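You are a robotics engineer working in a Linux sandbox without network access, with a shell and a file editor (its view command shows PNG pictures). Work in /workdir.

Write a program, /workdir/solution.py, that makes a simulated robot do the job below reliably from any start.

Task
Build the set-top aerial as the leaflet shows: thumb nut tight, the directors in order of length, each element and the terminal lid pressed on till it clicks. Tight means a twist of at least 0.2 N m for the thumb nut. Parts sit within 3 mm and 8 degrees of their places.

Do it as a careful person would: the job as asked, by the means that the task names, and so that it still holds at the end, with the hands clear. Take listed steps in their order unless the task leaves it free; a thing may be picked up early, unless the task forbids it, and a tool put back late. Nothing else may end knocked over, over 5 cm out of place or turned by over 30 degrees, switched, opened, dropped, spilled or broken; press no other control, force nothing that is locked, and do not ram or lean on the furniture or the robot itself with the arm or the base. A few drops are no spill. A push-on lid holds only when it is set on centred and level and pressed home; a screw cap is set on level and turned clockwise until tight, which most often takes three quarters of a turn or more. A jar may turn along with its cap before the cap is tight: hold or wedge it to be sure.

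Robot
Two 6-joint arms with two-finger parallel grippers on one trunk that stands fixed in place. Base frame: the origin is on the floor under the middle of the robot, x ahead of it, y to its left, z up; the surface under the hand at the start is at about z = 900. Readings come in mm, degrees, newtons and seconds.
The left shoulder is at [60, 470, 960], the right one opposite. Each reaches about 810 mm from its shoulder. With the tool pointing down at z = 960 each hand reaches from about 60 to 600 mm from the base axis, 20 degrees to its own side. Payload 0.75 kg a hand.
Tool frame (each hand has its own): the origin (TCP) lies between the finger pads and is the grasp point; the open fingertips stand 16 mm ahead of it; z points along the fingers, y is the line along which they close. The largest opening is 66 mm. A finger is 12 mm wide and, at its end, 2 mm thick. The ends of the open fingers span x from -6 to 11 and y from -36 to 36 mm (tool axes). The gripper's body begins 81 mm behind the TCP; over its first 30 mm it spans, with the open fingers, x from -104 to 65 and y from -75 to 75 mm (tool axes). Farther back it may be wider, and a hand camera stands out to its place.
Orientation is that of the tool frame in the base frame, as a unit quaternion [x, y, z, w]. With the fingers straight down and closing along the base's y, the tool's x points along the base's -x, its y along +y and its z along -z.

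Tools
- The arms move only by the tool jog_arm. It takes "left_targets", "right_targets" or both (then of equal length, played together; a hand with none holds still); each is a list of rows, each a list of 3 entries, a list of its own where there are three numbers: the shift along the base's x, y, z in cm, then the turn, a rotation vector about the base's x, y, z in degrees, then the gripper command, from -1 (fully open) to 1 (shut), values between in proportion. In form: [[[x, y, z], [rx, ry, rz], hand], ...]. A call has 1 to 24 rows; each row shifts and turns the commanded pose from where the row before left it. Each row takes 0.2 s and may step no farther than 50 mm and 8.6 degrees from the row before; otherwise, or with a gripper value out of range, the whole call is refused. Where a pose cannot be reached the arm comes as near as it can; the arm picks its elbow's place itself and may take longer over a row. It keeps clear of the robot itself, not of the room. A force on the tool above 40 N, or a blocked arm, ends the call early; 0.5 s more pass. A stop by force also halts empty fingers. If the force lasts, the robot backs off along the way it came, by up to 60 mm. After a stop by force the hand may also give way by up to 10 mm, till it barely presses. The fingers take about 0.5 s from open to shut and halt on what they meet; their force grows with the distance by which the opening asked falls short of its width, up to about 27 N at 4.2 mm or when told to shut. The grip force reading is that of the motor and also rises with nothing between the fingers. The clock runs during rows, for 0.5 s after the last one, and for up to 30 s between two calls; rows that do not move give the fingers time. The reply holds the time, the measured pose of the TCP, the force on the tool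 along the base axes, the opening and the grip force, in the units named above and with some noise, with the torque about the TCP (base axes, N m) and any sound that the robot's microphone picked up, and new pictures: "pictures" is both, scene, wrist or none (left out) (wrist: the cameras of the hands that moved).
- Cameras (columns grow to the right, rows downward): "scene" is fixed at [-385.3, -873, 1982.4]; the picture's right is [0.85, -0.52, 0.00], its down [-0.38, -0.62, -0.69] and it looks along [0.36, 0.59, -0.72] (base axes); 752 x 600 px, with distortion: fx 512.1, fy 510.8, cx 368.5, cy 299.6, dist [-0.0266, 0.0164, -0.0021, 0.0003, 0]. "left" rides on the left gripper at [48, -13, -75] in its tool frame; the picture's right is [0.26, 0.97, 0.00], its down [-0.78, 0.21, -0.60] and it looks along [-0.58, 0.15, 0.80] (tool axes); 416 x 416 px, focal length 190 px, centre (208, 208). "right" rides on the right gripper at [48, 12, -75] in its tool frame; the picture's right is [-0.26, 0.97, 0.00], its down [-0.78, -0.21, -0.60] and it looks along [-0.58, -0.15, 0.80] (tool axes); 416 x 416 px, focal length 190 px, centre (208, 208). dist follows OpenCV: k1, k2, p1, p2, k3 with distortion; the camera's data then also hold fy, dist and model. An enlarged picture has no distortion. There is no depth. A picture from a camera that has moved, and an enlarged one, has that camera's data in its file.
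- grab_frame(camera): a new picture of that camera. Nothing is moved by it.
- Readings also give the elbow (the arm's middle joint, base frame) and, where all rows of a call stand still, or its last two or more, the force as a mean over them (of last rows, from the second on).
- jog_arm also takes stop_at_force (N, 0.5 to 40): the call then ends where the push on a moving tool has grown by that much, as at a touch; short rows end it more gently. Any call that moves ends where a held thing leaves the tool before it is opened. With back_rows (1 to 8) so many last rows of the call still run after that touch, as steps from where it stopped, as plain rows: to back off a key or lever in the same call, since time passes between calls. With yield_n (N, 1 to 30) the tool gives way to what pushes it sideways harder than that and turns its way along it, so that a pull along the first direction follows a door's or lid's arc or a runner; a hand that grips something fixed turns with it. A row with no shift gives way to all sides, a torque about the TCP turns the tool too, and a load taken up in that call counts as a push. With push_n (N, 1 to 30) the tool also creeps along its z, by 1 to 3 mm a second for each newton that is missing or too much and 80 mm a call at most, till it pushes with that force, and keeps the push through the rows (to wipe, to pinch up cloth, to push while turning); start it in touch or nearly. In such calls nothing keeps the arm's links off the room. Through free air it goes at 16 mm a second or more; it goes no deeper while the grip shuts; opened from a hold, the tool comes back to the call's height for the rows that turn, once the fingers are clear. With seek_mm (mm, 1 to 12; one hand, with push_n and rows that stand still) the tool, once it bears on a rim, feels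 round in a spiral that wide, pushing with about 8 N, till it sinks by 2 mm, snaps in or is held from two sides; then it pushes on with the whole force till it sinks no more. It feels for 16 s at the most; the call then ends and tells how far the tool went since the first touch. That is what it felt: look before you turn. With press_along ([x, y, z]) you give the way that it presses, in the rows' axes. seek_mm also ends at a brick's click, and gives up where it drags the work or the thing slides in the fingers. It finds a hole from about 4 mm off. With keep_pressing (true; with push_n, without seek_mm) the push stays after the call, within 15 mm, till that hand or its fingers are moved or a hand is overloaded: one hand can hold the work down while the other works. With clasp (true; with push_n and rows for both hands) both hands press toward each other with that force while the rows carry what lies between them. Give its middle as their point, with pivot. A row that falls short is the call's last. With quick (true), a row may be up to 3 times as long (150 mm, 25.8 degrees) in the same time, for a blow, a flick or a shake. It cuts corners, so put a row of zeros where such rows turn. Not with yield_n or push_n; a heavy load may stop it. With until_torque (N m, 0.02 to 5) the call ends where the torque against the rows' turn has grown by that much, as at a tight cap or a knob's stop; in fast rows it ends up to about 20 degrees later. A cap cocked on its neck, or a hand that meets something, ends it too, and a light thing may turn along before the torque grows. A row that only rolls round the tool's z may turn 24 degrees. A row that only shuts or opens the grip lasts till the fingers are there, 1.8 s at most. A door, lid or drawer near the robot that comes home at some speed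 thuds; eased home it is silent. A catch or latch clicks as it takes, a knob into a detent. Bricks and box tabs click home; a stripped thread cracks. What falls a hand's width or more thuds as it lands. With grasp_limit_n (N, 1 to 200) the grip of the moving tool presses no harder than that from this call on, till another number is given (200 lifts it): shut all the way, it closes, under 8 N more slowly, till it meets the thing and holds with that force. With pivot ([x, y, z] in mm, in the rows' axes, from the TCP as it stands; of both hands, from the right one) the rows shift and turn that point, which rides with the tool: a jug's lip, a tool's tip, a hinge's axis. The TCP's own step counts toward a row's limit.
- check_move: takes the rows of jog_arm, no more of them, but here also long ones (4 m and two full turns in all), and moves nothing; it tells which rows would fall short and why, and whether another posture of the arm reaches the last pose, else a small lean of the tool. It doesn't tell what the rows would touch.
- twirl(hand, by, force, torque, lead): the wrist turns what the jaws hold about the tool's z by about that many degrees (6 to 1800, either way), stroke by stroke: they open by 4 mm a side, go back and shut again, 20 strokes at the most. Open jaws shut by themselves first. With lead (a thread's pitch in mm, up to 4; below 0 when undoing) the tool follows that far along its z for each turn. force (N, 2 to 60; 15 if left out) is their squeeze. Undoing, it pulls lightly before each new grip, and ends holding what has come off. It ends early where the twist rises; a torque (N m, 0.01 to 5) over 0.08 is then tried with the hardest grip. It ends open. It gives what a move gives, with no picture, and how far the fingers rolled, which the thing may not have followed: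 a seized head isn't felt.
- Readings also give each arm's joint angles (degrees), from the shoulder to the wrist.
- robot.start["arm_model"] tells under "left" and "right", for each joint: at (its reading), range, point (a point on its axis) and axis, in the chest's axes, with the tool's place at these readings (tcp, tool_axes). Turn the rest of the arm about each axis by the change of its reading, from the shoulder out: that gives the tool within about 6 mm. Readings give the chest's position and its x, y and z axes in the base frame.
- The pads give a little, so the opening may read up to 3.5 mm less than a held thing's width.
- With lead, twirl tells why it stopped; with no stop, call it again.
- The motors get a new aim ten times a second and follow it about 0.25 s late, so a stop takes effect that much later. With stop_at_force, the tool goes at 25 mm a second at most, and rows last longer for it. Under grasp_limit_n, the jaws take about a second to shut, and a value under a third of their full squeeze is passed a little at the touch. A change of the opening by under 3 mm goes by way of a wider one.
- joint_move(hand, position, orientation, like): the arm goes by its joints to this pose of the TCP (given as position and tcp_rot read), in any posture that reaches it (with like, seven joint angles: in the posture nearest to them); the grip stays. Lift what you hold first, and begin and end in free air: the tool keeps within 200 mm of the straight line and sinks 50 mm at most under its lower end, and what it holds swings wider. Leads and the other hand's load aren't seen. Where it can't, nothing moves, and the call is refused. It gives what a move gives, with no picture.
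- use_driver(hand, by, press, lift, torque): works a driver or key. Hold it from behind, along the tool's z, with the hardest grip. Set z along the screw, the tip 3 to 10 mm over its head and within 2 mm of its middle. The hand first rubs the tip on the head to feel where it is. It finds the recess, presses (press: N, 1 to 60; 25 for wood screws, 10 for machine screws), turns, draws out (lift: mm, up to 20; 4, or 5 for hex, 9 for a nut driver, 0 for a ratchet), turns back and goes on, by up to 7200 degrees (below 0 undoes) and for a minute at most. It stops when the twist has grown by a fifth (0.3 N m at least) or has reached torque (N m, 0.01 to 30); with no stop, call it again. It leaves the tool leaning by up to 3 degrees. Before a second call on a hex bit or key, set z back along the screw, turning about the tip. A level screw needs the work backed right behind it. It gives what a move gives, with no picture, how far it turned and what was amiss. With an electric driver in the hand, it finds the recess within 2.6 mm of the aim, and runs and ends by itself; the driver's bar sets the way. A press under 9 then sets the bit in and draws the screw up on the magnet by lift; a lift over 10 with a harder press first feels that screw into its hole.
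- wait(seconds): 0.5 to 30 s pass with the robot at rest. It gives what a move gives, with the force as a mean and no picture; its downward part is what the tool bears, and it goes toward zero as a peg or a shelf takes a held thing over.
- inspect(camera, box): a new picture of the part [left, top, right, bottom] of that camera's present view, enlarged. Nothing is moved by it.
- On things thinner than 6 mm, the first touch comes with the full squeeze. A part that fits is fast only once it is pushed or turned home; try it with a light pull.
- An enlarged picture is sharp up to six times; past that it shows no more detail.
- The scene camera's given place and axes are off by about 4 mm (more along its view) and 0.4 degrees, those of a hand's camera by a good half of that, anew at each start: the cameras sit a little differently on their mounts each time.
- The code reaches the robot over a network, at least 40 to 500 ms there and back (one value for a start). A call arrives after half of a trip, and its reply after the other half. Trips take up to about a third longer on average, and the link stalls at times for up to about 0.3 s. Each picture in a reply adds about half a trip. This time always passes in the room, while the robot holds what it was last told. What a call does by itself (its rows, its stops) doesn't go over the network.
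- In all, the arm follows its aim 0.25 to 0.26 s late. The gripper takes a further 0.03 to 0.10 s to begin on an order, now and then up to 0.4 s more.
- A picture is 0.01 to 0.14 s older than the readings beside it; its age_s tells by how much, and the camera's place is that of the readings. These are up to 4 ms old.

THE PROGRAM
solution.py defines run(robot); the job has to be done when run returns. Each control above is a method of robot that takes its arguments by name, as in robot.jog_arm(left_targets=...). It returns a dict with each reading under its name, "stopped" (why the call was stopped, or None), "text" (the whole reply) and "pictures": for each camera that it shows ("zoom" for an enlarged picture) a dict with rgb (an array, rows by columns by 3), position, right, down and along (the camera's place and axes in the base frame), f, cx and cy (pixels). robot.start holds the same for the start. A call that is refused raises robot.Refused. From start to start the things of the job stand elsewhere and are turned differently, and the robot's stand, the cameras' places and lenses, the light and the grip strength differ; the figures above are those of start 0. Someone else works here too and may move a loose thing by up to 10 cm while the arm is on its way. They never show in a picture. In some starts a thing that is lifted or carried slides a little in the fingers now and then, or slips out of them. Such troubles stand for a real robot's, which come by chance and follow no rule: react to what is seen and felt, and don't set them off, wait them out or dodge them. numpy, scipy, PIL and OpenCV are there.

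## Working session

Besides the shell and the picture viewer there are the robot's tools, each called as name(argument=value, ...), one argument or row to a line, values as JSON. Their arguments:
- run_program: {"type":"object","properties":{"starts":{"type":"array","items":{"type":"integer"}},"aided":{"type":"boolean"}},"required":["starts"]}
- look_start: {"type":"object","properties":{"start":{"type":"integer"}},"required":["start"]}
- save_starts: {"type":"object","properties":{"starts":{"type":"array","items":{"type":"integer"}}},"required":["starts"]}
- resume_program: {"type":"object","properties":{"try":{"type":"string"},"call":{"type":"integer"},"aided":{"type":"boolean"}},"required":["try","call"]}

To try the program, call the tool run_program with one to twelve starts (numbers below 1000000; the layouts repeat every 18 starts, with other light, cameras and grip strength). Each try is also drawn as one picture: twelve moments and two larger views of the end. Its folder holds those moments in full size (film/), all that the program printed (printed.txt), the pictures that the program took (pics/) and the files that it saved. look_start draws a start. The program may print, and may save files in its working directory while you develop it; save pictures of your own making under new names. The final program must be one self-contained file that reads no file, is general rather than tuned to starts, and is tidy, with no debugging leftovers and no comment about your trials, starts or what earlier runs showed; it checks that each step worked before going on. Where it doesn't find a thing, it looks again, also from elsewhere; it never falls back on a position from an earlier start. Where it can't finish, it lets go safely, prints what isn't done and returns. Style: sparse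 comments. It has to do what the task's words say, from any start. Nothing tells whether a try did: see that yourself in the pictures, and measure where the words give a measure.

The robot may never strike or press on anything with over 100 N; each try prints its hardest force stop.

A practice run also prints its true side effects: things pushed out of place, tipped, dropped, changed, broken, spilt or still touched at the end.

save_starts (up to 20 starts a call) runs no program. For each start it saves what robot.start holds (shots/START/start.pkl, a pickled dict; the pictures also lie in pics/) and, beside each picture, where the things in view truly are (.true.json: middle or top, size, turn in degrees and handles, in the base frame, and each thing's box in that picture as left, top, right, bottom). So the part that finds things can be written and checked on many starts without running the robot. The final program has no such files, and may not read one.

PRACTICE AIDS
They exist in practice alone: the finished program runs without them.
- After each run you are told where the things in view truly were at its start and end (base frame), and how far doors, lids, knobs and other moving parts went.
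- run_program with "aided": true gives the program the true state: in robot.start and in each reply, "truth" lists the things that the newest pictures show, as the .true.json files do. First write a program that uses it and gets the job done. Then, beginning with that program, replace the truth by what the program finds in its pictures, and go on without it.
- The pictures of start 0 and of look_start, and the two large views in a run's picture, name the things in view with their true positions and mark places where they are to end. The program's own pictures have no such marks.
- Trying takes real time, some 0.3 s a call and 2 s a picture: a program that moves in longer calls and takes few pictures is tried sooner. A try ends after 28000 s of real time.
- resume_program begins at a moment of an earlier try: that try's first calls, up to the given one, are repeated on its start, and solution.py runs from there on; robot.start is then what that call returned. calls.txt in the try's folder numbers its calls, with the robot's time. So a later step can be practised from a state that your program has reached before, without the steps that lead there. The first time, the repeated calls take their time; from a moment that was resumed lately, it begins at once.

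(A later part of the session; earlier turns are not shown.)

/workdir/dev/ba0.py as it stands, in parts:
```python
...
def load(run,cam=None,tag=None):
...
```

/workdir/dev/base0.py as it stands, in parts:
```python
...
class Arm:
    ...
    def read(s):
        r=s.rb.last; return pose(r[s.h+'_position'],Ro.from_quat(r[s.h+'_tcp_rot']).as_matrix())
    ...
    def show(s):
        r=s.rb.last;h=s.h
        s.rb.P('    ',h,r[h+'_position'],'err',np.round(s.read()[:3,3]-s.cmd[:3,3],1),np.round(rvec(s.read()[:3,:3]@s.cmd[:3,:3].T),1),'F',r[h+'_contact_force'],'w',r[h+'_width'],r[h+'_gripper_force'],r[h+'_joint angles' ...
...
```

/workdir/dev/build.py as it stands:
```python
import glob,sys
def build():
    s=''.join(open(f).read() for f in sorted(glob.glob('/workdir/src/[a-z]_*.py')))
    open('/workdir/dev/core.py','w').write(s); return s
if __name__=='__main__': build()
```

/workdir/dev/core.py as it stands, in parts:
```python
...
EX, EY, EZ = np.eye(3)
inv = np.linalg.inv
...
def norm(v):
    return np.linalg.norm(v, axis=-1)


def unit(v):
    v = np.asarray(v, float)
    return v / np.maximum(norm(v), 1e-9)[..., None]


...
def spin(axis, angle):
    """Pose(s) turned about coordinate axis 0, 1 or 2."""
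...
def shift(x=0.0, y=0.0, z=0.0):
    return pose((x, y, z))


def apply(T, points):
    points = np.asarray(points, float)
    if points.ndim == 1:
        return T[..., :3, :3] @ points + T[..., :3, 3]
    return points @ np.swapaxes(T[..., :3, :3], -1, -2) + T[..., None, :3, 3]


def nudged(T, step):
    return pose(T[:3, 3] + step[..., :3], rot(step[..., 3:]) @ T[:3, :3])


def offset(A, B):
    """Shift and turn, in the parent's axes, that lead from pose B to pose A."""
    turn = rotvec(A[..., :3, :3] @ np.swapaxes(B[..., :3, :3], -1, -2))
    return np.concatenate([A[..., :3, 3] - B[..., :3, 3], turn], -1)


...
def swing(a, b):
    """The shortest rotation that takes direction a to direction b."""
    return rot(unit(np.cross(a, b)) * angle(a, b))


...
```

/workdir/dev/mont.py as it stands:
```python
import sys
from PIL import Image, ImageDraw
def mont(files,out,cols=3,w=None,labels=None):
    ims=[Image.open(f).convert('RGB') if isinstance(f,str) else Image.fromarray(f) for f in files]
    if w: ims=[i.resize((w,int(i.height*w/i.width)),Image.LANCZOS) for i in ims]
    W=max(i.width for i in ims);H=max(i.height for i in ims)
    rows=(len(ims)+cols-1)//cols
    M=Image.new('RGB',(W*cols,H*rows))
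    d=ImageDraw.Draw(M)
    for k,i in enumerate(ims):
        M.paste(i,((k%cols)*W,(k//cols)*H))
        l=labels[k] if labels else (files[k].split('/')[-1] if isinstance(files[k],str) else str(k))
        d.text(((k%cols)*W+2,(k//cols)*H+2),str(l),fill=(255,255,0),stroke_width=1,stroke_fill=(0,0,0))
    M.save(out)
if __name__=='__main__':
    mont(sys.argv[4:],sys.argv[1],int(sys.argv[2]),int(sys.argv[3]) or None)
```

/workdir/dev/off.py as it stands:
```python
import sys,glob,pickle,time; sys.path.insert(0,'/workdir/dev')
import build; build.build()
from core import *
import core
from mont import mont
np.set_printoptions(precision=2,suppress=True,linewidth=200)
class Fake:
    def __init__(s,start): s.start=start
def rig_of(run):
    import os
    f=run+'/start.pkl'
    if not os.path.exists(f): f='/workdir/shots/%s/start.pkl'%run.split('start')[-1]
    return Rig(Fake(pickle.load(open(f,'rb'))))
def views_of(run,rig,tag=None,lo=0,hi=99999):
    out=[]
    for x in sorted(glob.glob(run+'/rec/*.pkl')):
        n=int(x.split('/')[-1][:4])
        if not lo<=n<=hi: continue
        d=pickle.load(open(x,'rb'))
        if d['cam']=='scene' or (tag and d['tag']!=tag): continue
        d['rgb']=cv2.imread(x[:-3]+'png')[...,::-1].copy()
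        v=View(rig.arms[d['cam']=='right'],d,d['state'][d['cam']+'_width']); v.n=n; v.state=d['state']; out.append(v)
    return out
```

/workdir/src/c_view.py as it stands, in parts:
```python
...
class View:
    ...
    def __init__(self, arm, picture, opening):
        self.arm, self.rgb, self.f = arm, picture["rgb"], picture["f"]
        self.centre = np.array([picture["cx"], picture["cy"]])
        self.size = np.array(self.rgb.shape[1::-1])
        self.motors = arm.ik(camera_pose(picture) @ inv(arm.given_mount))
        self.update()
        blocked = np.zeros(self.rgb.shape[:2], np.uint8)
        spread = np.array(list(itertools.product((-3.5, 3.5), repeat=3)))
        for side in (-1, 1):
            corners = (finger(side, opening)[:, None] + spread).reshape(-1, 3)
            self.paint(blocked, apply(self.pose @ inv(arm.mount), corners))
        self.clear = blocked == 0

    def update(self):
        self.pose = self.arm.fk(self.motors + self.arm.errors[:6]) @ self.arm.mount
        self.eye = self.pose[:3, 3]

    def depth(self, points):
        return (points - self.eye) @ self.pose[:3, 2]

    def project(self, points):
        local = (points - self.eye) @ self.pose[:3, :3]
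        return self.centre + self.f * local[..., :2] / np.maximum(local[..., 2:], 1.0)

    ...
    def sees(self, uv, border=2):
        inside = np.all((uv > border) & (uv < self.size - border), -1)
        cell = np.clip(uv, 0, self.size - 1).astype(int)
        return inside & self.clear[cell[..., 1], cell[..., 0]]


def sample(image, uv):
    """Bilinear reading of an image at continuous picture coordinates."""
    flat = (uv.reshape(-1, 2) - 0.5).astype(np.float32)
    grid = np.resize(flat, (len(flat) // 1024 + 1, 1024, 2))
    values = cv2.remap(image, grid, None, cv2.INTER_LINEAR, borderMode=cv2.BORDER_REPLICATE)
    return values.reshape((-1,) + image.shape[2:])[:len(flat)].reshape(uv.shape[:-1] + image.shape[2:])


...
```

View /workdir/tmp/m10.png

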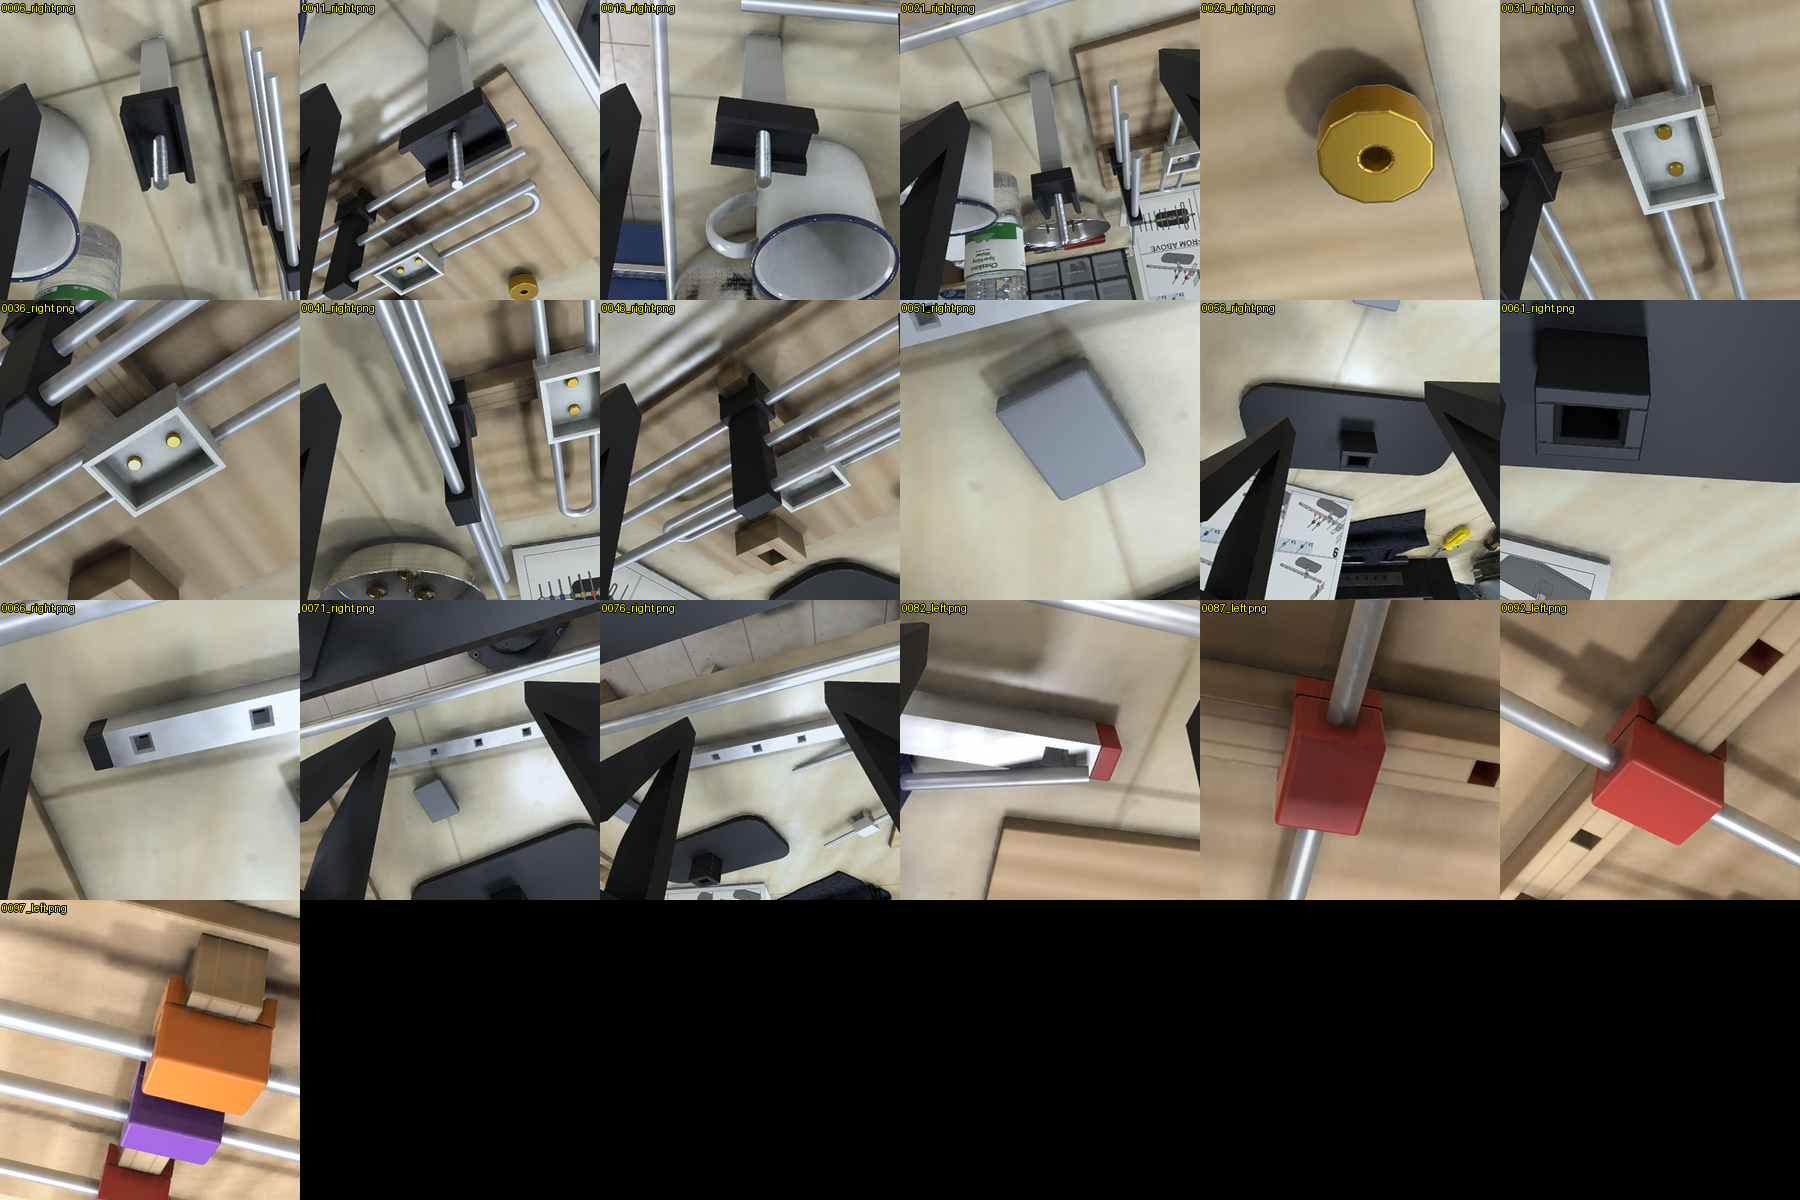

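```bash
cd /workdir; cat > src/d_shape.py <<'E'


# ---------------------------------------------------------------- shapes

def block(*sides):
    """Corners of a box; each side is a centred length or a span."""
    return np.array(list(itertools.product(*[(-s / 2, s / 2) if np.isscalar(s) else s for s in sides])), float)


def ring(radius, count, *heights, start=0.0):
    turns = np.radians(start + np.arange(count) * 360 / count)
    return np.array([(radius * np.cos(t), radius * np.sin(t), z) for z in heights for t in turns])


def frame(width, depth, z, x=0.0):
    return np.array([(x + i * width / 2, j * depth / 2, z) for i, j in ((1, 1), (-1, 1), (-1, -1), (1, -1))])


def between(a, b, step):
    count = max(1, int(norm(b - a) / step + 0.47))
    return a + (b - a) * (np.arange(count)[:, None] + 0.5) / count


class Shape:
    """Convex solids (paint, corners, edge rounding), rods (paint, end, end, radius) and level rims of holes."""

    def __init__(self, solids, rods=(), rims=(), step=2.5):
        self.step, self.planes, self.corners, edges, skin = step, [], [], [], []
        for paint, corners, rounding in solids:
            hull = self.add_solid(paint, corners, skin)
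            normals, creases = hull.equations[:, :3], {}
            for face, neighbours in enumerate(hull.neighbors):
                for other in neighbours[normals[neighbours] @ normals[face] < 0.995]:
                    creases[tuple(np.intersect1d(hull.simplices[face], hull.simplices[other]))] = normals[[face, other]]
            for (i, j), (m, n) in sorted(creases.items()):
                inset = rounding * (m + n) / (1 + m @ n)
                edges += [(p - inset, unit(corners[j] - corners[i]), m, n, rounding)
                          for p in between(corners[i], corners[j], step)]
        for paint, a, b, radius in rods:
            a, b = np.array(a, float), np.array(b, float)
            section = ring(radius, 8, 0) @ swing(EZ, b - a).T
            self.add_solid(paint, np.r_[a + section, b + section], skin)
            edges += [(p, s * unit(b - a), 0 * a, 0 * a, radius) for s in (-1, 1) for p in between(a, b, 2 * step)]
            edges += [(end + p, unit(np.cross(p, b - a)), unit(p), unit(end - other), 0)
                      for end, other in ((a, b), (b, a)) for p in section]
        for rim in rims:
            edges += [(p, unit(b - a), EZ, EZ, 0) for a, b in zip(rim, np.roll(rim, 1, 0)) for p in between(a, b, 2)]
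        self.planes, self.corners = np.array(self.planes), np.concatenate(self.corners)
        self.edges = self.uncovered([np.array(column, float) for column in zip(*edges)])
        self.skin, self.normals, self.paints = self.uncovered([np.concatenate(column) for column in zip(*skin)])
        self.low, self.high = self.corners.min(0), self.corners.max(0)

    def add_solid(self, paint, corners, skin):
        hull, chance = ConvexHull(corners), np.random.default_rng(0)
        self.planes.append(np.resize(np.unique(hull.equations.round(5) + 0, axis=0), (26, 4)))
        triangles = corners[hull.simplices]
        areas = np.cumsum(norm(np.cross(triangles[:, 1] - triangles[:, 0], triangles[:, 2] - triangles[:, 0]))) / 2
        faces = np.searchsorted(areas, np.arange(0, areas[-1], 1.5 * self.step ** 2))
        points = np.einsum("nk,nki->ni", chance.dirichlet((1, 1, 1), len(faces)), triangles[faces])
        skin.append((points + 0.1 * hull.equations[faces, :3], hull.equations[faces, :3], np.full(len(faces), paint)))
        return hull

    def uncovered(self, columns):
        free = self.distance(columns[0]) > -0.05
        return [column[free] for column in columns]

    def heights(self, points):
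        flat = self.planes.reshape(-1, 4)
        return (points @ flat[:, :3].T + flat[:, 3]).reshape(points.shape[:-1] + self.planes.shape[:2])

    def distance(self, points):
        return self.heights(points).max(-1).min(-1)

    def hides(self, points, eye, grow=-0.35):
        """Which lines of sight from the eye to the points cross the shape."""
        start, end = self.heights(points) - grow, self.heights(eye) - grow
        cut = start / (start - end + 1e-9)
        enter = np.where(start > 0, np.where(end > 0, 2, cut), 0).max(-1)
        return (enter < np.where((end > 0) & (start <= 0), cut, 1).min(-1)).any(-1)

    def outline(self, eye):
        """Edge points as seen from the eye(s), their directions, and how clearly each should show."""
        points, along, m, n, radius = self.edges
        sight = unit(eye[..., None, :] - points)
        a, b, bend = np.sum(m * sight, -1), np.sum(n * sight, -1), np.sum(m * n, -1)
        across = unit(np.cross(along, sight))
        across *= np.where(np.sum(across * (m + n), -1) < 0, -1, 1)[..., None]
        contour = a * b <= 0
        crease = (np.minimum(a, b) > 0.2) * np.where(bend > 0.999, 1.0, 0.4 * (bend < 0.75))
        points = points + radius[:, None] * np.where(contour[..., None], across, unit(m + n))
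        return points, along, np.where(contour, 1.0, crease)
E
cat > dev/cad.py <<'E'
from off import *
D0=dict(
 director=dict(bw=23.6,bh=14,ci=7.8,co=11.8,cl=8,rz=8,rr=3,bx=18,rnd=1,pr=2.3,pl=9),
 reflector=dict(sw=23.6,sh=10,px=14,py=16,top=70,z1=16,z2=40,z3=64,rr=3,rx=0,L=130),
 dipole=dict(bx=32,by=42,z0=6,z1=22,wall=2,rz=11,rx=9,rr=3,L=103,sw=23.6),
 lid=dict(x=34,y=44,z1=10,px=27,py=37,pl=6,rnd=1.5),
 nut=dict(r=13,h=15,ch=.8,hr=4),
 mast=dict(tx=18,ty=14,sx=40,sy=24,zb=88,z0=96,zc=104,ci=7.8,sr=3,top=126),
 boom=dict(w=15,p=47,h=8,x0=-212,hs=8,cap=6,L=232,**{f'd{i}':0 for i in range(1,9)}),
 foot=dict(x=260,y=124,r=30,t=10,sx=34,sy=30,top=46,hx=24,hy=20,ox=0,oy=0))
def cheeks(paint,ci=7.8,co=11.8,cl=8,bx=18): return [(paint,block(bx,(s*ci,s*co),(-cl,0)),0) for s in(-1,1)]
def make(name,L=188,**d):
    d=type('d',(),{**D0[name],**d})
    if name=='director': return Shape([('red',block(d.bx,d.bw,(0,d.bh)),d.rnd)]+cheeks('red',d.ci,d.co,d.cl,d.bx),[('metal',(0,-L/2,d.rz),(0,L/2,d.rz),d.rr),('red',(0,0,-d.pl),(0,0,1),d.pr)])
    if name=='reflector': return Shape([('black',block(18,d.sw,(0,d.sh)),1),('black',block(d.px,d.py,(2,d.top)),1)]+cheeks('black'),[('metal',(d.rx,-d.L,z),(d.rx,d.L,z),d.rr) for z in(d.z1,d.z2,d.z3)])
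    if name=='dipole':
        arc=[(d.rx*np.cos(t),d.L+d.rx*np.sin(t),d.rz) for t in np.linspace(0,np.pi,5)]; loop=np.r_[arc,np.array(arc)*(-1,-1,1)]
        return Shape([('pale',block(d.bx,d.by,(d.z0,d.z1)),0),('pale',block(18,d.sw,(0,d.z0+1)),1)]+cheeks('pale'),[('metal',a,b,d.rr) for a,b in zip(loop,np.roll(loop,1,0))],[frame(d.bx-2*d.wall,d.by-2*d.wall,d.z1)])
    if name=='lid': return Shape([('grey',block(d.x,d.y,(16-d.z1-6,10)),d.rnd),('grey',block(d.px,d.py,(-d.pl,7)),0)])
    if name=='nut': return Shape([('brass',ring(d.r,12,0,d.h),d.ch)],[],[ring(d.hr,12,d.h)])
    if name=='mast': return Shape([('tube',block(d.tx,d.ty,(0,d.zb+1)),0),('black',block(d.sx,d.sy,(d.zb,d.z0)),0.5)]+[('black',block(d.sx,(s*d.ci,s*d.sy/2),(d.zb+.5,d.zc)),0) for s in(-1,1)],[('metal',(0,0,d.z0-1),(0,0,d.top),d.sr)])
    if name=='boom': return Shape([('metal',block(2*(d.L-d.cap),d.w,(0,15)),0),('red',block((-d.L,d.cap-d.L),d.w,(0,15)),0),('black',block((d.L-d.cap,d.L),d.w,(0,15)),0)],[],[frame(*[d.hs if i==3 else d.h]*2,15,d.x0+i*d.p+getattr(d,f'd{i}',0)) for i in range(10)],step=4)
    if name=='foot':
        c=ring(d.r,16,0,d.t); c=np.array([p+(i*(d.x/2-d.r),j*(d.y/2-d.r),0) for i in(-1,1) for j in(-1,1) for p in c if p[0]*i>-.1 and p[1]*j>-.1])
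        return Shape([('slate',c+(d.ox,d.oy,0),0),('black',block(d.sx,d.sy,(d.t,d.top)),0)],[],[frame(d.hx,d.hy,d.top)],step=4)
E
cat > src/f_fit.py <<'E'


# ---------------------------------------------------------------- fitting shapes to pictures

class Body:
    """A shape at a pose: in the room, or in the tool frame of the arm that holds it."""

    def __init__(self, name, shape, where=None, holder=None):
        self.name, self.shape, self.local, self.holder = name, shape, where, holder

    @property
    def pose(self):
        return self.holder.tool @ self.local if self.holder else self.local

    def carrier(self, view):
        return view.tools[self.holder] if self.holder else np.eye(4)

    def pose_in(self, view):
        return self.carrier(view) @ self.local

    def at(self, where):
        return Body(self.name, self.shape, where, self.holder)


def in_sight(view, points, bodies):
    """Indices of the points that lie in the picture with none of the bodies before them."""
    index = np.nonzero(view.sees(view.project(points)) & (view.depth(points) > 25))[0]
    for body in bodies:
        back, shape = inv(body.pose_in(view)), body.shape
        local, eye = apply(back, points[index]), apply(back, view.eye)
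        cuts = (np.stack([shape.low, shape.high])[:, None] - local) / (eye - local + 1e-9)
        hidden = np.maximum(cuts.min(0).max(1), 0) < np.minimum(cuts.max(0).min(1), 1)
        hidden[hidden] = shape.hides(local[hidden], eye)
        index = index[~hidden]
    return index


class Trace:
    """A body's edges in one view, each with the contrast peaks found across it."""

    STEPS = np.arange(-12, 13)

    def __init__(self, body, view, bodies, reach, most=260):
        self.body, self.view, where = body, view, body.pose_in(view)
        points, along, weight = body.shape.outline(apply(inv(where), view.eye))
        index = np.nonzero((weight > 0) & view.sees(view.project(apply(where, points))))[0]
        index = index[::len(index) // most + 1]
        self.index = index = index[in_sight(view, apply(where, points[index]), bodies)]
        self.points, self.weight = points[index], weight[index]
        world = apply(where, self.points)
        self.uv, self.scale = view.project(world), view.depth(world) / view.f
        if not len(index):
            return
        tangent = unit(view.project(world + along[index] @ where[:3, :3].T) - self.uv)
        self.normal = tangent[:, ::-1] * (1, -1)
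        stride = max(reach / np.median(self.scale) / 10, 0.5)
        across = self.uv[:, None] + self.normal[:, None] * self.STEPS[:, None] * stride
        strip = sum(sample(view.tone(stride), across + k * tangent[:, None] * max(stride, 1)) for k in (-1, 0, 1)) / 3
        contrast = norm(strip[:, 2:] - strip[:, :-2]) / min(stride, 1)
        left, middle, right = contrast[:, :-2], contrast[:, 1:-1], contrast[:, 2:]
        peak = (middle > left) & (middle >= right)
        self.places = (self.STEPS[2:-2] + peak * 0.5 * (left - right) / (left + right - 2 * middle - 1e-9)) * stride
        self.strength = peak * middle ** 2 / (middle ** 2 + 0.08 ** 2) * middle ** 0.3

    def errors(self, slide, tolerance):
        """Distances in mm to the likeliest peaks, their weights, and how they change with pose and slide."""
        view, carrier, where = self.view, self.body.carrier(self.view), self.body.pose_in(self.view)
        world = apply(where, self.points)
        uv = view.project(world)
        moved = np.sum((uv - self.uv + slide / self.scale[:, None]) * self.normal, 1)
        gaps = (self.places - moved[:, None]) * self.scale[:, None]
        width = np.hypot(tolerance, 0.6 * self.scale)
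        merit = self.strength / (1 + (gaps / width[:, None]) ** 2) ** 2
        best = np.arange(len(gaps)), merit.argmax(1)
        inward = -np.sum(self.normal * (uv - view.centre), 1) / view.f
        pull = np.c_[self.normal, inward] @ view.pose[:3, :3].T
        change = np.c_[pull @ carrier[:3, :3], np.radians(np.cross(world - where[:3, 3], pull)) @ carrier[:3, :3]]
        self.support = np.minimum(merit[best] / 0.5, 1)
        return gaps[best], self.weight * self.support / (2 * width) ** 2, np.c_[change, self.normal]


def fit(bodies, views, others=(), reaches=(6, 3, 1.5), leeway=(10, 10, 10, 10, 10, 10)):
    """Move the bodies onto the edges in the views. Each view may slide a little as a whole."""
    first, count = [b.local for b in bodies], 6 * len(bodies)
    slides = np.zeros((len(views), 2))
    stiffness = np.r_[np.resize(np.array(leeway, float), count), np.full(slides.size, 0.5)] ** -2
    for reach in reaches:
        traces = {(i, j): Trace(body, view, [*bodies, *others, *view.hands], reach)
                  for i, body in enumerate(bodies) for j, view in enumerate(views)}
        traces = {key: trace for key, trace in traces.items() if len(trace.points) > 5}
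        for share in (0.6, 0.45, 0.3, 0.2):
            drift = np.r_[np.concatenate([offset(b.local, f) for b, f in zip(bodies, first)]), slides.ravel()]
            H, g = np.diag(stiffness), -stiffness * drift
            for (i, j), trace in traces.items():
                gap, weight, change = trace.errors(slides[j], reach * share)
                k = np.r_[6 * i:6 * i + 6, count + 2 * j:count + 2 * j + 2]
                H[np.ix_(k, k)] += change.T @ (change * weight[:, None])
                g[k] += change.T @ (gap * weight)
            step = np.linalg.solve(H, g)
            slides += step[count:].reshape(-1, 2)
            for i, body in enumerate(bodies):
                body.local = nudged(body.local, step[6 * i:6 * i + 6])
    doubt = np.sqrt(np.diag(inv(H)))
    for i, body in enumerate(bodies):
        own = [trace for key, trace in traces.items() if key[0] == i]
        body.support = sum(t.support @ t.weight for t in own) / (sum(t.weight.sum() for t in own) + 5)
        body.doubt = doubt[6 * i:6 * i + 6]
    return traces, slides
E
python - <<'E'
import re
s=open('/workdir/src/c_view.py').read()
s=s.replace('''        self.clear = blocked == 0
''','''        self.clear = blocked == 0
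        self.tools, self.hands, self.tones = {}, [], {}

    def tone(self, blur):
        """The picture on a logarithmic scale, on which dark things show as much contrast as bright ones."""
        level = int(max(np.log2(blur) + 1, 0))
        if level not in self.tones:
            self.tones[level] = cv2.GaussianBlur(np.log(self.rgb.astype(np.float32) + 25), (0, 0), 0.5 * 2 ** level)
        return self.tones[level]
''')
open('/workdir/src/c_view.py','w').write(s)
E
cat >> dev/off.py <<'E'
def load8(s,base='008'):
    run=f'/workdir/runs/008_start{s}'; rig=rig_of(run); E,P=pickle.load(open(run+'/cal.pkl','rb'))
    for a,e in zip(rig.arms,E): a.errors=e
    rig.points=P
    return rig,views_of(run.replace('008',base),rig)
def draw(v,bodies,others=(),k=2,crop=None,gamma=1):
    im=cv2.resize((255*(v.rgb/255)**gamma).astype(np.uint8),None,fx=k,fy=k,interpolation=cv2.INTER_CUBIC); U=[]
    for b in bodies:
        t=Trace(b,v,[*bodies,*others,*v.hands],1.5,most=9999)
        if len(t.points)<1: continue
        t.errors(np.zeros(2),.5); U.append(t.uv)
        for u,s in zip(t.uv,t.support): cv2.circle(im,tuple(np.round((u*k-.5)*4).astype(int)),5,(int(255*(1-s)),int(255*s),0 if s>.5 else 255),-1,cv2.LINE_AA,2)
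    if crop and U:
        U=np.concatenate(U)*k; c=(U.min(0)+U.max(0))/2; h=min((U.max(0)-U.min(0)).max()/2+15,208*k); c=np.clip(c,h,416*k-h)
        im=cv2.resize(im[int(c[1]-h):int(c[1]+h),int(c[0]-h):int(c[0]+h)],(crop,crop),interpolation=cv2.INTER_AREA)
    elif crop: im=cv2.resize(im,(crop,crop))
    return im
NM={'aerial foot':'foot','thumb nut':'nut','terminal lid':'lid'}
def truth_pose(t,shape): return shift(*t['centre'][:2],np.mean(t['foot_top_z']))@spin(2,t['yaw'])@shift(*-(shape.low+shape.high)/2)
E
cat > dev/t2.py <<'E'
from cad import *
name=sys.argv[1]; s=int(sys.argv[2])
rig,V=load8(s,'004')
V=[v for v in V if v.f>200]
ims=[]
for t in rig.state['truth']:
    if NM.get(t['name'],t['name'])!=name or t['tilt']>1: continue
    if name=='director' and t['size'][1]<175: continue
    sh=make(name,**({'L':t['size'][1]} if name=='director' else {})); b=Body(name,sh,truth_pose(t,sh)); T0=b.local
    W=sorted([v for v in V if len(Trace(b,v,[b],3).points)>40],key=lambda v:np.median(Trace(b,v,[b],3).scale))[:4]
    t0=time.time(); tr,sl=fit([b],W); print(offset(b.local,T0),b.support,b.doubt,sl.ravel(),time.time()-t0)
    ims+=[draw(v,[b],crop=600,gamma=.7) for v in W]
mont(ims[:6],'tmp/a.png',3 if len(ims)>4 else 2)
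E
python dev/t2.py mast 10
```

```text
Traceback (most recent call last):
  File "/workdir/dev/t2.py", line 9, in <module>
    sh=make(name,**({'L':t['size'][1]} if name=='director' else {})); b=Body(name,sh,truth_pose(t,sh)); T0=b.local
  File "/workdir/dev/cad.py", line 21, in make
    if name=='mast': return Shape([('tube',block(d.tx,d.ty,(0,d.zb+1)),0),('black',block(d.sx,d.sy,(d.zb,d.z0)),0.5)]+[('black',block(d.sx,(s*d.ci,s*d.sy/2),(d.zb+.5,d.zc)),0) for s in(-1,1)],[('metal',(0,0,d.z0-1),(0,0,d.top),d.sr)])
                            ~~~~~^^^^^^^^^^^^^^^^^^^^^^^^^^^^^^^^^^^^^^^^^^^^^^^^^^^^^^^^^^^^^^^^^^^^^^^^^^^^^^^^^^^^^^^^^^^^^^^^^^^^^^^^^^^^^^^^^^^^^^^^^^^^^^^^^^^^^^^^^^^^^^^^^^^^^^^^^^^^^^^^^^^^^^^^^^^^^^^^^^^^^^^^^^^^^^^^^^^^^^^^^
  File "/workdir/dev/core.py", line 424, in __init__
    self.planes, self.corners = np.array(self.planes), np.concatenate(self.corners)
                                                       ~~~~~~~~~~~~~~^^^^^^^^^^^^^^
ValueError: need at least one array to concatenate
```

View /workdir/tmp/a.png

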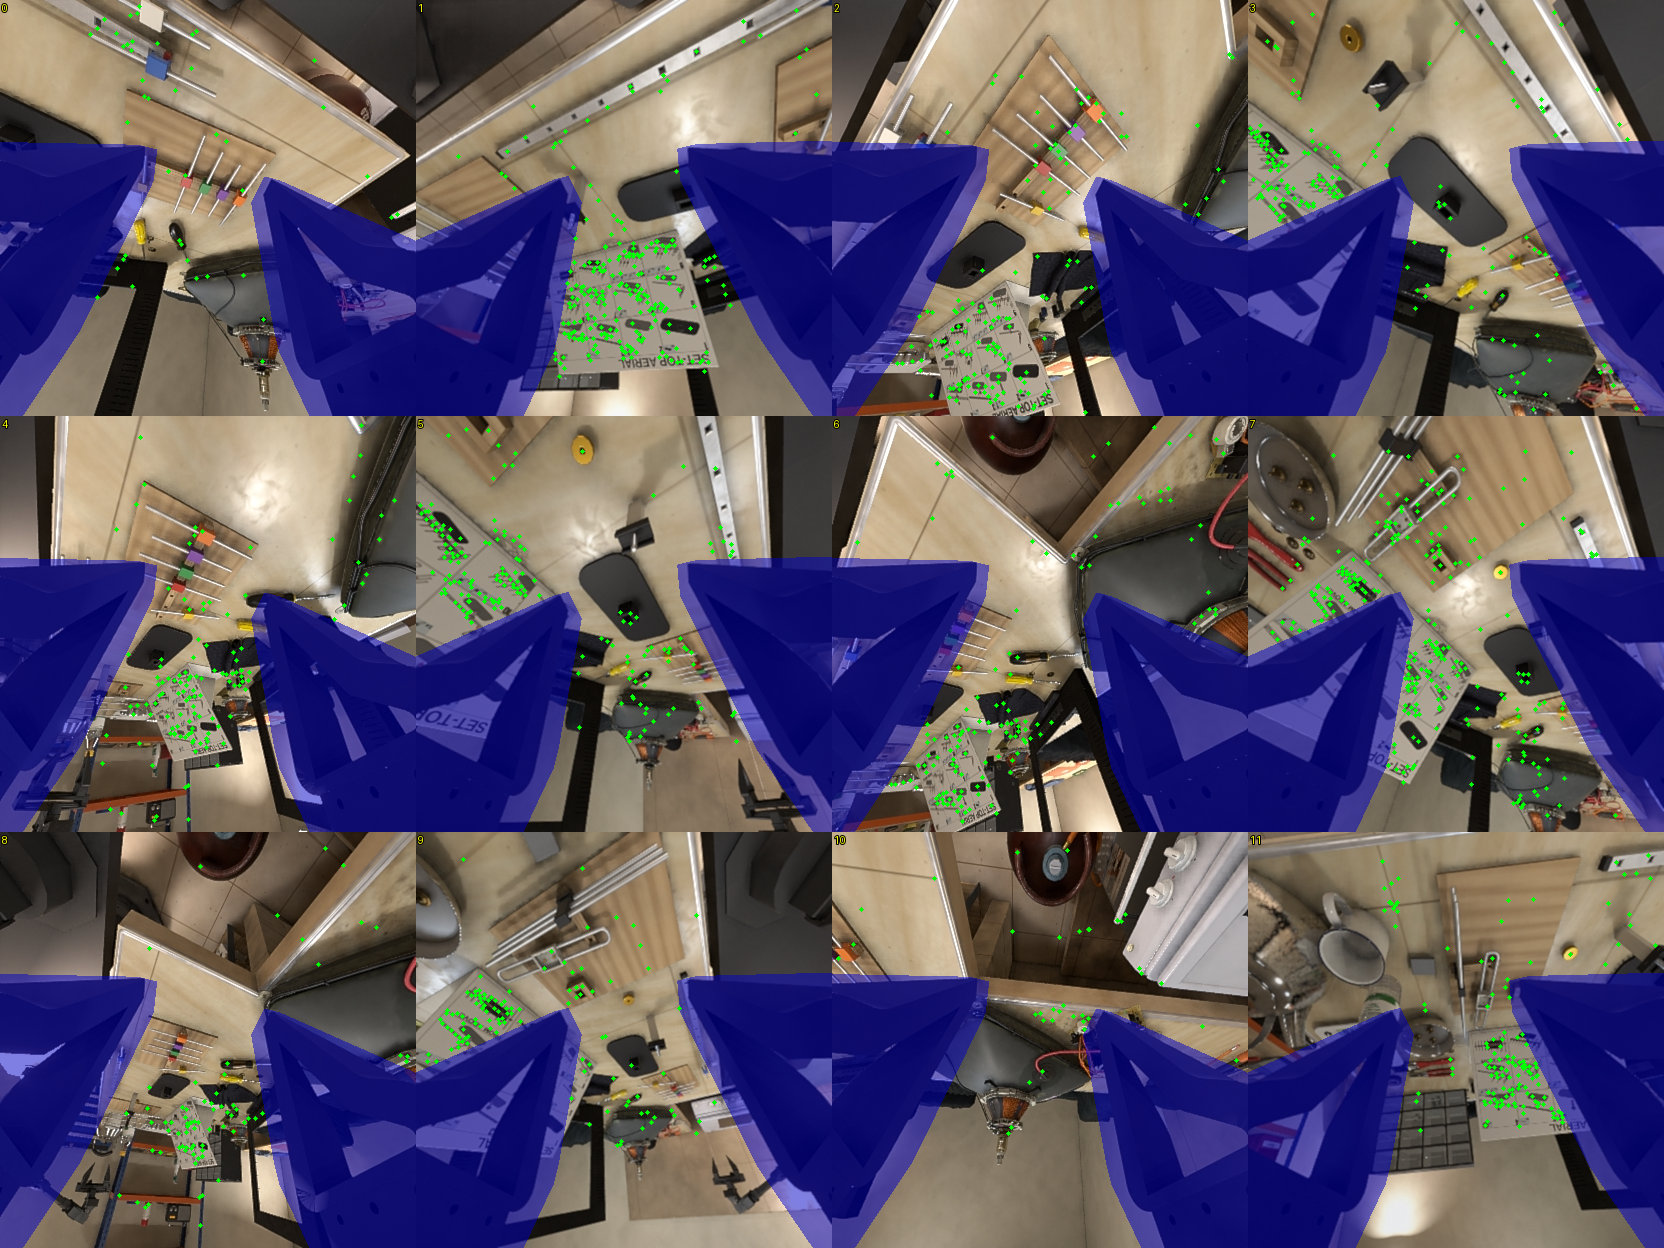

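```bash
cd /workdir; sed -i 's/^        triangles = corners\[hull.simplices\]/        self.corners.append(corners)\n&/' src/d_shape.py; rm tmp/a.png; python dev/t2.py mast 10
```

```text
[ 0.13  1.02 -2.47 -0.07  0.    0.6 ] 0.6844960042015289 [0.3  0.28 0.34 0.08 0.1  0.21] [-0.11  0.33  0.25  0.05  0.11 -0.09  0.12  0.21] 0.06517195701599121
```

View /workdir/tmp/a.png

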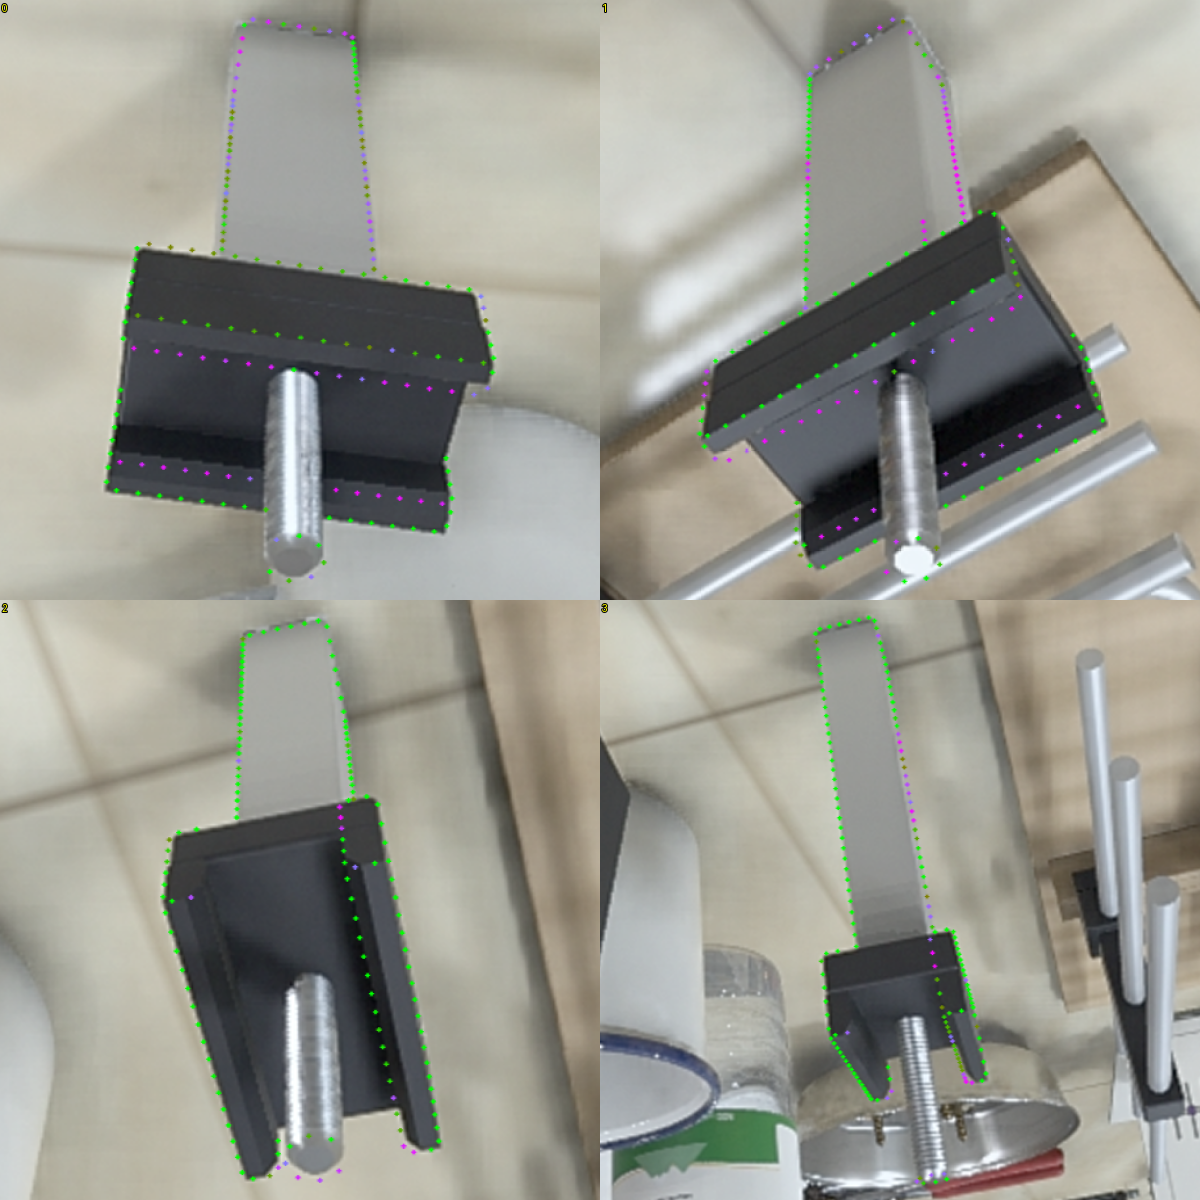

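```bash
cd /workdir; python - <<'E'
s=open('dev/cad.py').read()
s=s.replace("def cheeks(paint,ci=7.8,co=11.8,cl=8,bx=18): return [(paint,block(bx,(s*ci,s*co),(-cl,0)),0) for s in(-1,1)]",
"def cheeks(paint,ci=7.8,co=11.8,cl=8,bx=18,ch=2,z=0): return [(paint,np.array([(x,s*y,z+h) for x in(-bx/2,bx/2) for y,h in((ci,0),(co,0),(co,-cl),(ci+ch,-cl),(ci,-cl+ch*np.sign(cl)))]),0) for s in(-1,1)]")
s=s.replace("[('black',block(d.sx,(s*d.ci,s*d.sy/2),(d.zb+.5,d.zc)),0) for s in(-1,1)]","cheeks('black',d.ci,d.sy/2,d.z0-d.zc,d.sx,d.ch,d.z0)").replace("sr=3,top=126","sr=3,top=126,ch=2").replace("(d.zb,d.z0)),0.5)","(d.zb,d.z0)),0)")
s=s.replace("d.cl,d.bx)","d.cl,d.bx,d.ch)").replace("pl=9)","pl=9,ch=2)").replace("tx=18,ty=14,sx=40,sy=24,zb=88,z0=96,zc=104","tx=20,ty=14,sx=40,sy=24,zb=88,z0=94,zc=104")
open('dev/cad.py','w').write(s)
E
cat > dev/dims.py <<'E'
from cad import *
def instances(name,starts,base,maxscale,extra=None):
    out=[]
    for s in starts:
        rig,V=load8(s,base); V=[v for v in V if v.f>200]
        for t in rig.state['truth']:
            if NM.get(t['name'],t['name'])!=name: continue
            kw={'L':t['size'][1]} if name=='director' else {}
            sh=make(name,**kw); b=Body(name,sh,truth_pose(t,sh)); b.kw=kw
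            if t['tilt']>1:
                if not extra: continue
                c=(sh.low+sh.high)/2
                H=[b.at(b.local@pose(c)@spin(ax,sg*t['tilt'])@pose(-c)) for ax in(0,1) for sg in(-1,1)]
            elif name=='nut': H=[b.at(b.local@spin(2,a)) for a in (0,10,20)]
            else: H=[b]
            W=[v for v in V if len((tr:=Trace(b,v,[b],3)).points)>30 and np.median(tr.scale)<maxscale]
            if len(W)<1+(base=='008'): continue
            for h in H: h.T0=h.local; fit([h],W); h.kw=kw
            b=max(H,key=lambda h:h.support); b.s=s; out.append((b,W))
    return out
def refine(name,inst,fixed=(),d=None,reaches=(5,4,3,2,2,1.5,1.5,1,1)):
    d=dict(D0[name],**(d or {})); keys=[k for k in d if k not in fixed]; d0=dict(d)
    for reach in reaches:
        A=np.eye(len(keys))/9; B=np.array([(d0[k]-d[k])/9 for k in keys]); cache={}
        for b,W in inst:
            key=str(b.kw)
            if key not in cache: cache[key]=make(name,**{**d,**b.kw}),[make(name,**{**d,k:d[k]+1e-4,**b.kw}) for k in keys]
            b.shape,var=cache[key]; tr,sl=fit([b],W,reaches=(reach,))
            n=6+2*len(W); H=np.diag(np.r_[np.full(6,.01),np.full(2*len(W),4.),np.zeros(len(keys))]); g=np.zeros(len(H)); g[6:n]=-4*sl.ravel()
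            for (i,j),t in tr.items():
                gap,w,ch=t.errors(sl[j],reach*.25); eye=apply(inv(b.local),t.view.eye); p0=b.shape.outline(eye)[0]; J=np.zeros((len(gap),len(H)))
                J[:,:6]=ch[:,:6]; J[:,6+2*j:8+2*j]=ch[:,6:]
                for k,sh in enumerate(var):
                    p=sh.outline(eye)[0]
                    if len(p)==len(p0):
                        dp=(p-p0)[t.index]/1e-4; dp[norm(dp)>12]=0; J[:,n+k]=np.sum(dp@b.local[:3,:3].T*ch[:,:3],1)
                H+=J.T@(J*w[:,None]); g+=J.T@(gap*w)
            K=H[n:,:n]@inv(H[:n,:n]); A+=H[n:,n:]-K@H[:n,n:]; B+=g[n:]-K@g[:n]
        st=np.linalg.solve(A,B)
        for k,x in zip(keys,st): d[k]+=x
    sd=np.sqrt(np.diag(inv(A)))
    print(name,len(inst),' '.join(f'{k}={d[k]:.2f}±{s:.2f}' for k,s in zip(keys,sd)),'support',np.mean([b.support for b,_ in inst]).round(2))
    return d
if __name__=='__main__':
    name=sys.argv[1]; fixed=sys.argv[2].split(','); 
    inst=instances(name,(0,10,16),'004',.6,1)+instances(name,(0,1,2,3,4,5,6,7,8,10,13,16),'008',.7,1)
    refine(name,inst,fixed,eval('dict(%s)'%sys.argv[3]) if len(sys.argv)>3 else None)
    L=sorted([(np.median(Trace(b,v,[b],3).scale),k,i) for k,(b,W) in enumerate(inst) for i,v in enumerate(W)])
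    mont([draw(inst[k][1][i],[inst[k][0]],crop=500,gamma=.6) for _,k,i in L[:6]],f'tmp/{name}.png',3)
E
sed -i 's/^def make(name,L=188,\*\*d):/def make(name,**d):\n    L=d.get("L",188)/' dev/cad.py
export OMP_NUM_THREADS=1; (python dev/dims.py mast top; python dev/dims.py reflector top;  python dev/dims.py nut x; python dev/dims.py foot x_ ) > tmp/c1.txt 2>&1 & (python dev/dims.py dipole z1; python dev/dims.py lid x_; python dev/dims.py director bh; python dev/dims.py boom x) >tmp/c2.txt 2>&1; wait; cat tmp/c1.txt tmp/c2.txt
```

```text
mast 15 tx=19.48±0.06 ty=13.47±0.07 sx=39.66±0.06 sy=23.83±0.05 zb=88.36±0.13 z0=95.10±0.13 zc=103.41±0.13 ci=8.01±0.03 sr=1.91±0.09 ch=1.52±0.05 support 0.6
reflector 8 sw=23.60±3.00 sh=10.00±3.00 px=14.00±3.00 py=16.00±3.00 z1=15.44±0.72 z2=41.07±0.66 z3=63.52±0.66 rr=3.03±0.24 rx=-0.26±0.79 L=130.49±0.35 support 0.41
numpy/_core/fromnumeric.py:3860: RuntimeWarning: Mean of empty slice.
  return _methods._mean(a, axis=axis, dtype=dtype,
numpy/_core/_methods.py:144: RuntimeWarning: invalid value encountered in scalar divide
  ret = ret.dtype.type(ret / rcount)
nut 0 r=13.00±3.00 h=15.00±3.00 ch=0.80±3.00 hr=4.00±3.00 support nan
Traceback (most recent call last):
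  File "/workdir/dev/dims.py", line 49, in <module>
    mont([draw(inst[k][1][i],[inst[k][0]],crop=500,gamma=.6) for _,k,i in L[:6]],f'tmp/{name}.png',3)
    ~~~~^^^^^^^^^^^^^^^^^^^^^^^^^^^^^^^^^^^^^^^^^^^^^^^^^^^^^^^^^^^^^^^^^^^^^^^^^^^^^^^^^^^^^^^^^^^^^
  File "/workdir/dev/mont.py", line 6, in mont
    W=max(i.width for i in ims);H=max(i.height for i in ims)
ValueError: max() iterable argument is empty
foot 15 x=258.80±0.17 y=122.99±0.08 r=30.16±0.19 t=9.74±0.09 sx=35.50±0.09 sy=31.11±0.09 top=43.97±0.12 hx=23.28±0.08 hy=19.80±0.08 ox=0.28±0.09 oy=0.23±0.06 support 0.67
dipole 15 bx=32.04±0.05 by=41.69±0.05 z0=4.50±0.07 wall=2.21±0.03 rz=10.29±0.10 rx=8.47±0.08 rr=2.88±0.07 L=102.68±0.09 sw=23.60±3.00 support 0.53
numpy/_core/fromnumeric.py:3860: RuntimeWarning: Mean of empty slice.
  return _methods._mean(a, axis=axis, dtype=dtype,
numpy/_core/_methods.py:144: RuntimeWarning: invalid value encountered in scalar divide
  ret = ret.dtype.type(ret / rcount)
lid 0 x=34.00±3.00 y=44.00±3.00 z1=10.00±3.00 px=27.00±3.00 py=37.00±3.00 pl=6.00±3.00 rnd=1.50±3.00 support nan
Traceback (most recent call last):
  File "/workdir/dev/dims.py", line 49, in <module>
    mont([draw(inst[k][1][i],[inst[k][0]],crop=500,gamma=.6) for _,k,i in L[:6]],f'tmp/{name}.png',3)
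    ~~~~^^^^^^^^^^^^^^^^^^^^^^^^^^^^^^^^^^^^^^^^^^^^^^^^^^^^^^^^^^^^^^^^^^^^^^^^^^^^^^^^^^^^^^^^^^^^^
  File "/workdir/dev/mont.py", line 6, in mont
    W=max(i.width for i in ims);H=max(i.height for i in ims)
ValueError: max() iterable argument is empty
director 79 bw=23.60±3.00 ci=7.81±0.06 co=11.71±0.04 cl=7.58±0.09 rz=8.41±0.14 rr=2.47±0.08 bx=17.81±0.06 rnd=1.00±3.00 pr=2.71±0.16 pl=8.03±0.17 ch=1.92±0.13 support 0.45
boom 15 w=14.99±0.03 p=47.04±0.02 h=7.82±0.05 x0=-211.18±0.12 hs=8.10±0.23 cap=7.25±0.08 L=232.62±0.12 d1=-0.10±0.29 d2=0.57±0.35 d3=0.96±0.27 d4=0.24±0.29 d5=1.65±0.19 d6=0.21±0.19 d7=0.48±0.23 d8=0.89±0.16 support 0.46
```

```bash
cd /workdir; python - <<'E'
s=open('src/d_shape.py').read()
s=s.replace('''        self.edges = self.uncovered([np.array(column, float) for column in zip(*edges)])
''','''        edges = [np.array(column, float) for column in zip(*edges)]
        self.edges = self.uncovered(edges, edges[-1])
''').replace('''    def uncovered(self, columns):
        free = self.distance(columns[0]) > -0.05
''','''    def uncovered(self, columns, depth=0):
        free = self.distance(columns[0]) > -0.05 - depth
''')
open('src/d_shape.py','w').write(s)
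E
export OMP_NUM_THREADS=1; (python dev/dims.py mast top; python dev/dims.py reflector top;  python dev/dims.py nut x; python dev/dims.py dipole z1 ) > tmp/c1.txt 2>&1 & ( python dev/dims.py lid x_; python dev/dims.py director x) >tmp/c2.txt 2>&1; wait; cat tmp/c1.txt tmp/c2.txt
```

```text
mast 15 tx=19.47±0.06 ty=13.46±0.07 sx=39.66±0.06 sy=23.86±0.05 zb=87.79±0.13 z0=94.44±0.13 zc=102.85±0.13 ci=8.05±0.03 sr=3.00±0.04 ch=1.48±0.06 support 0.59
reflector 15 sw=23.51±0.13 sh=10.47±0.23 px=12.84±0.09 py=17.10±0.08 z1=15.36±0.10 z2=40.19±0.10 z3=63.76±0.10 rr=2.90±0.01 rx=-0.04±0.04 L=130.29±0.18 support 0.45
nut 14 r=12.86±0.04 h=14.83±0.23 ch=1.12±0.23 hr=3.53±0.05 support 0.49
numpy/_core/fromnumeric.py:3860: RuntimeWarning: Mean of empty slice.
  return _methods._mean(a, axis=axis, dtype=dtype,
numpy/_core/_methods.py:144: RuntimeWarning: invalid value encountered in scalar divide
  ret = ret.dtype.type(ret / rcount)
dipole 15 bx=32.27±0.06 by=41.71±0.07 z0=4.44±0.08 wall=2.32±0.03 rz=10.32±0.05 rx=9.06±0.02 rr=2.45±0.02 L=102.63±0.08 sw=23.82±0.44 support 0.47
lid 15 x=33.59±0.22 y=43.72±0.18 z1=9.76±0.53 px=28.03±0.56 py=34.02±0.72 pl=5.67±0.61 rnd=1.55±0.50 support 0.6
director 99 bw=23.74±0.04 bh=13.68±0.05 ci=7.89±0.04 co=11.91±0.02 cl=7.43±0.06 rz=6.19±0.04 rr=2.51±0.01 bx=17.87±0.03 rnd=0.93±0.06 pr=2.22±0.10 pl=9.55±0.13 ch=1.77±0.10 support 0.52
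```

```bash
cd /workdir; python - <<'E'
from PIL import Image
n=['director','reflector','dipole','lid']
M=Image.new('RGB',(1500,2000))
for i,k in enumerate(n): M.paste(Image.open(f'tmp/{k}.png').crop((0,500*(k in('director',)),1500,500+500*(k in('director',)))),(0,500*i))
M.resize((1200,1600),Image.LANCZOS).save('tmp/a.png')
E
```

```text
(no output)
```

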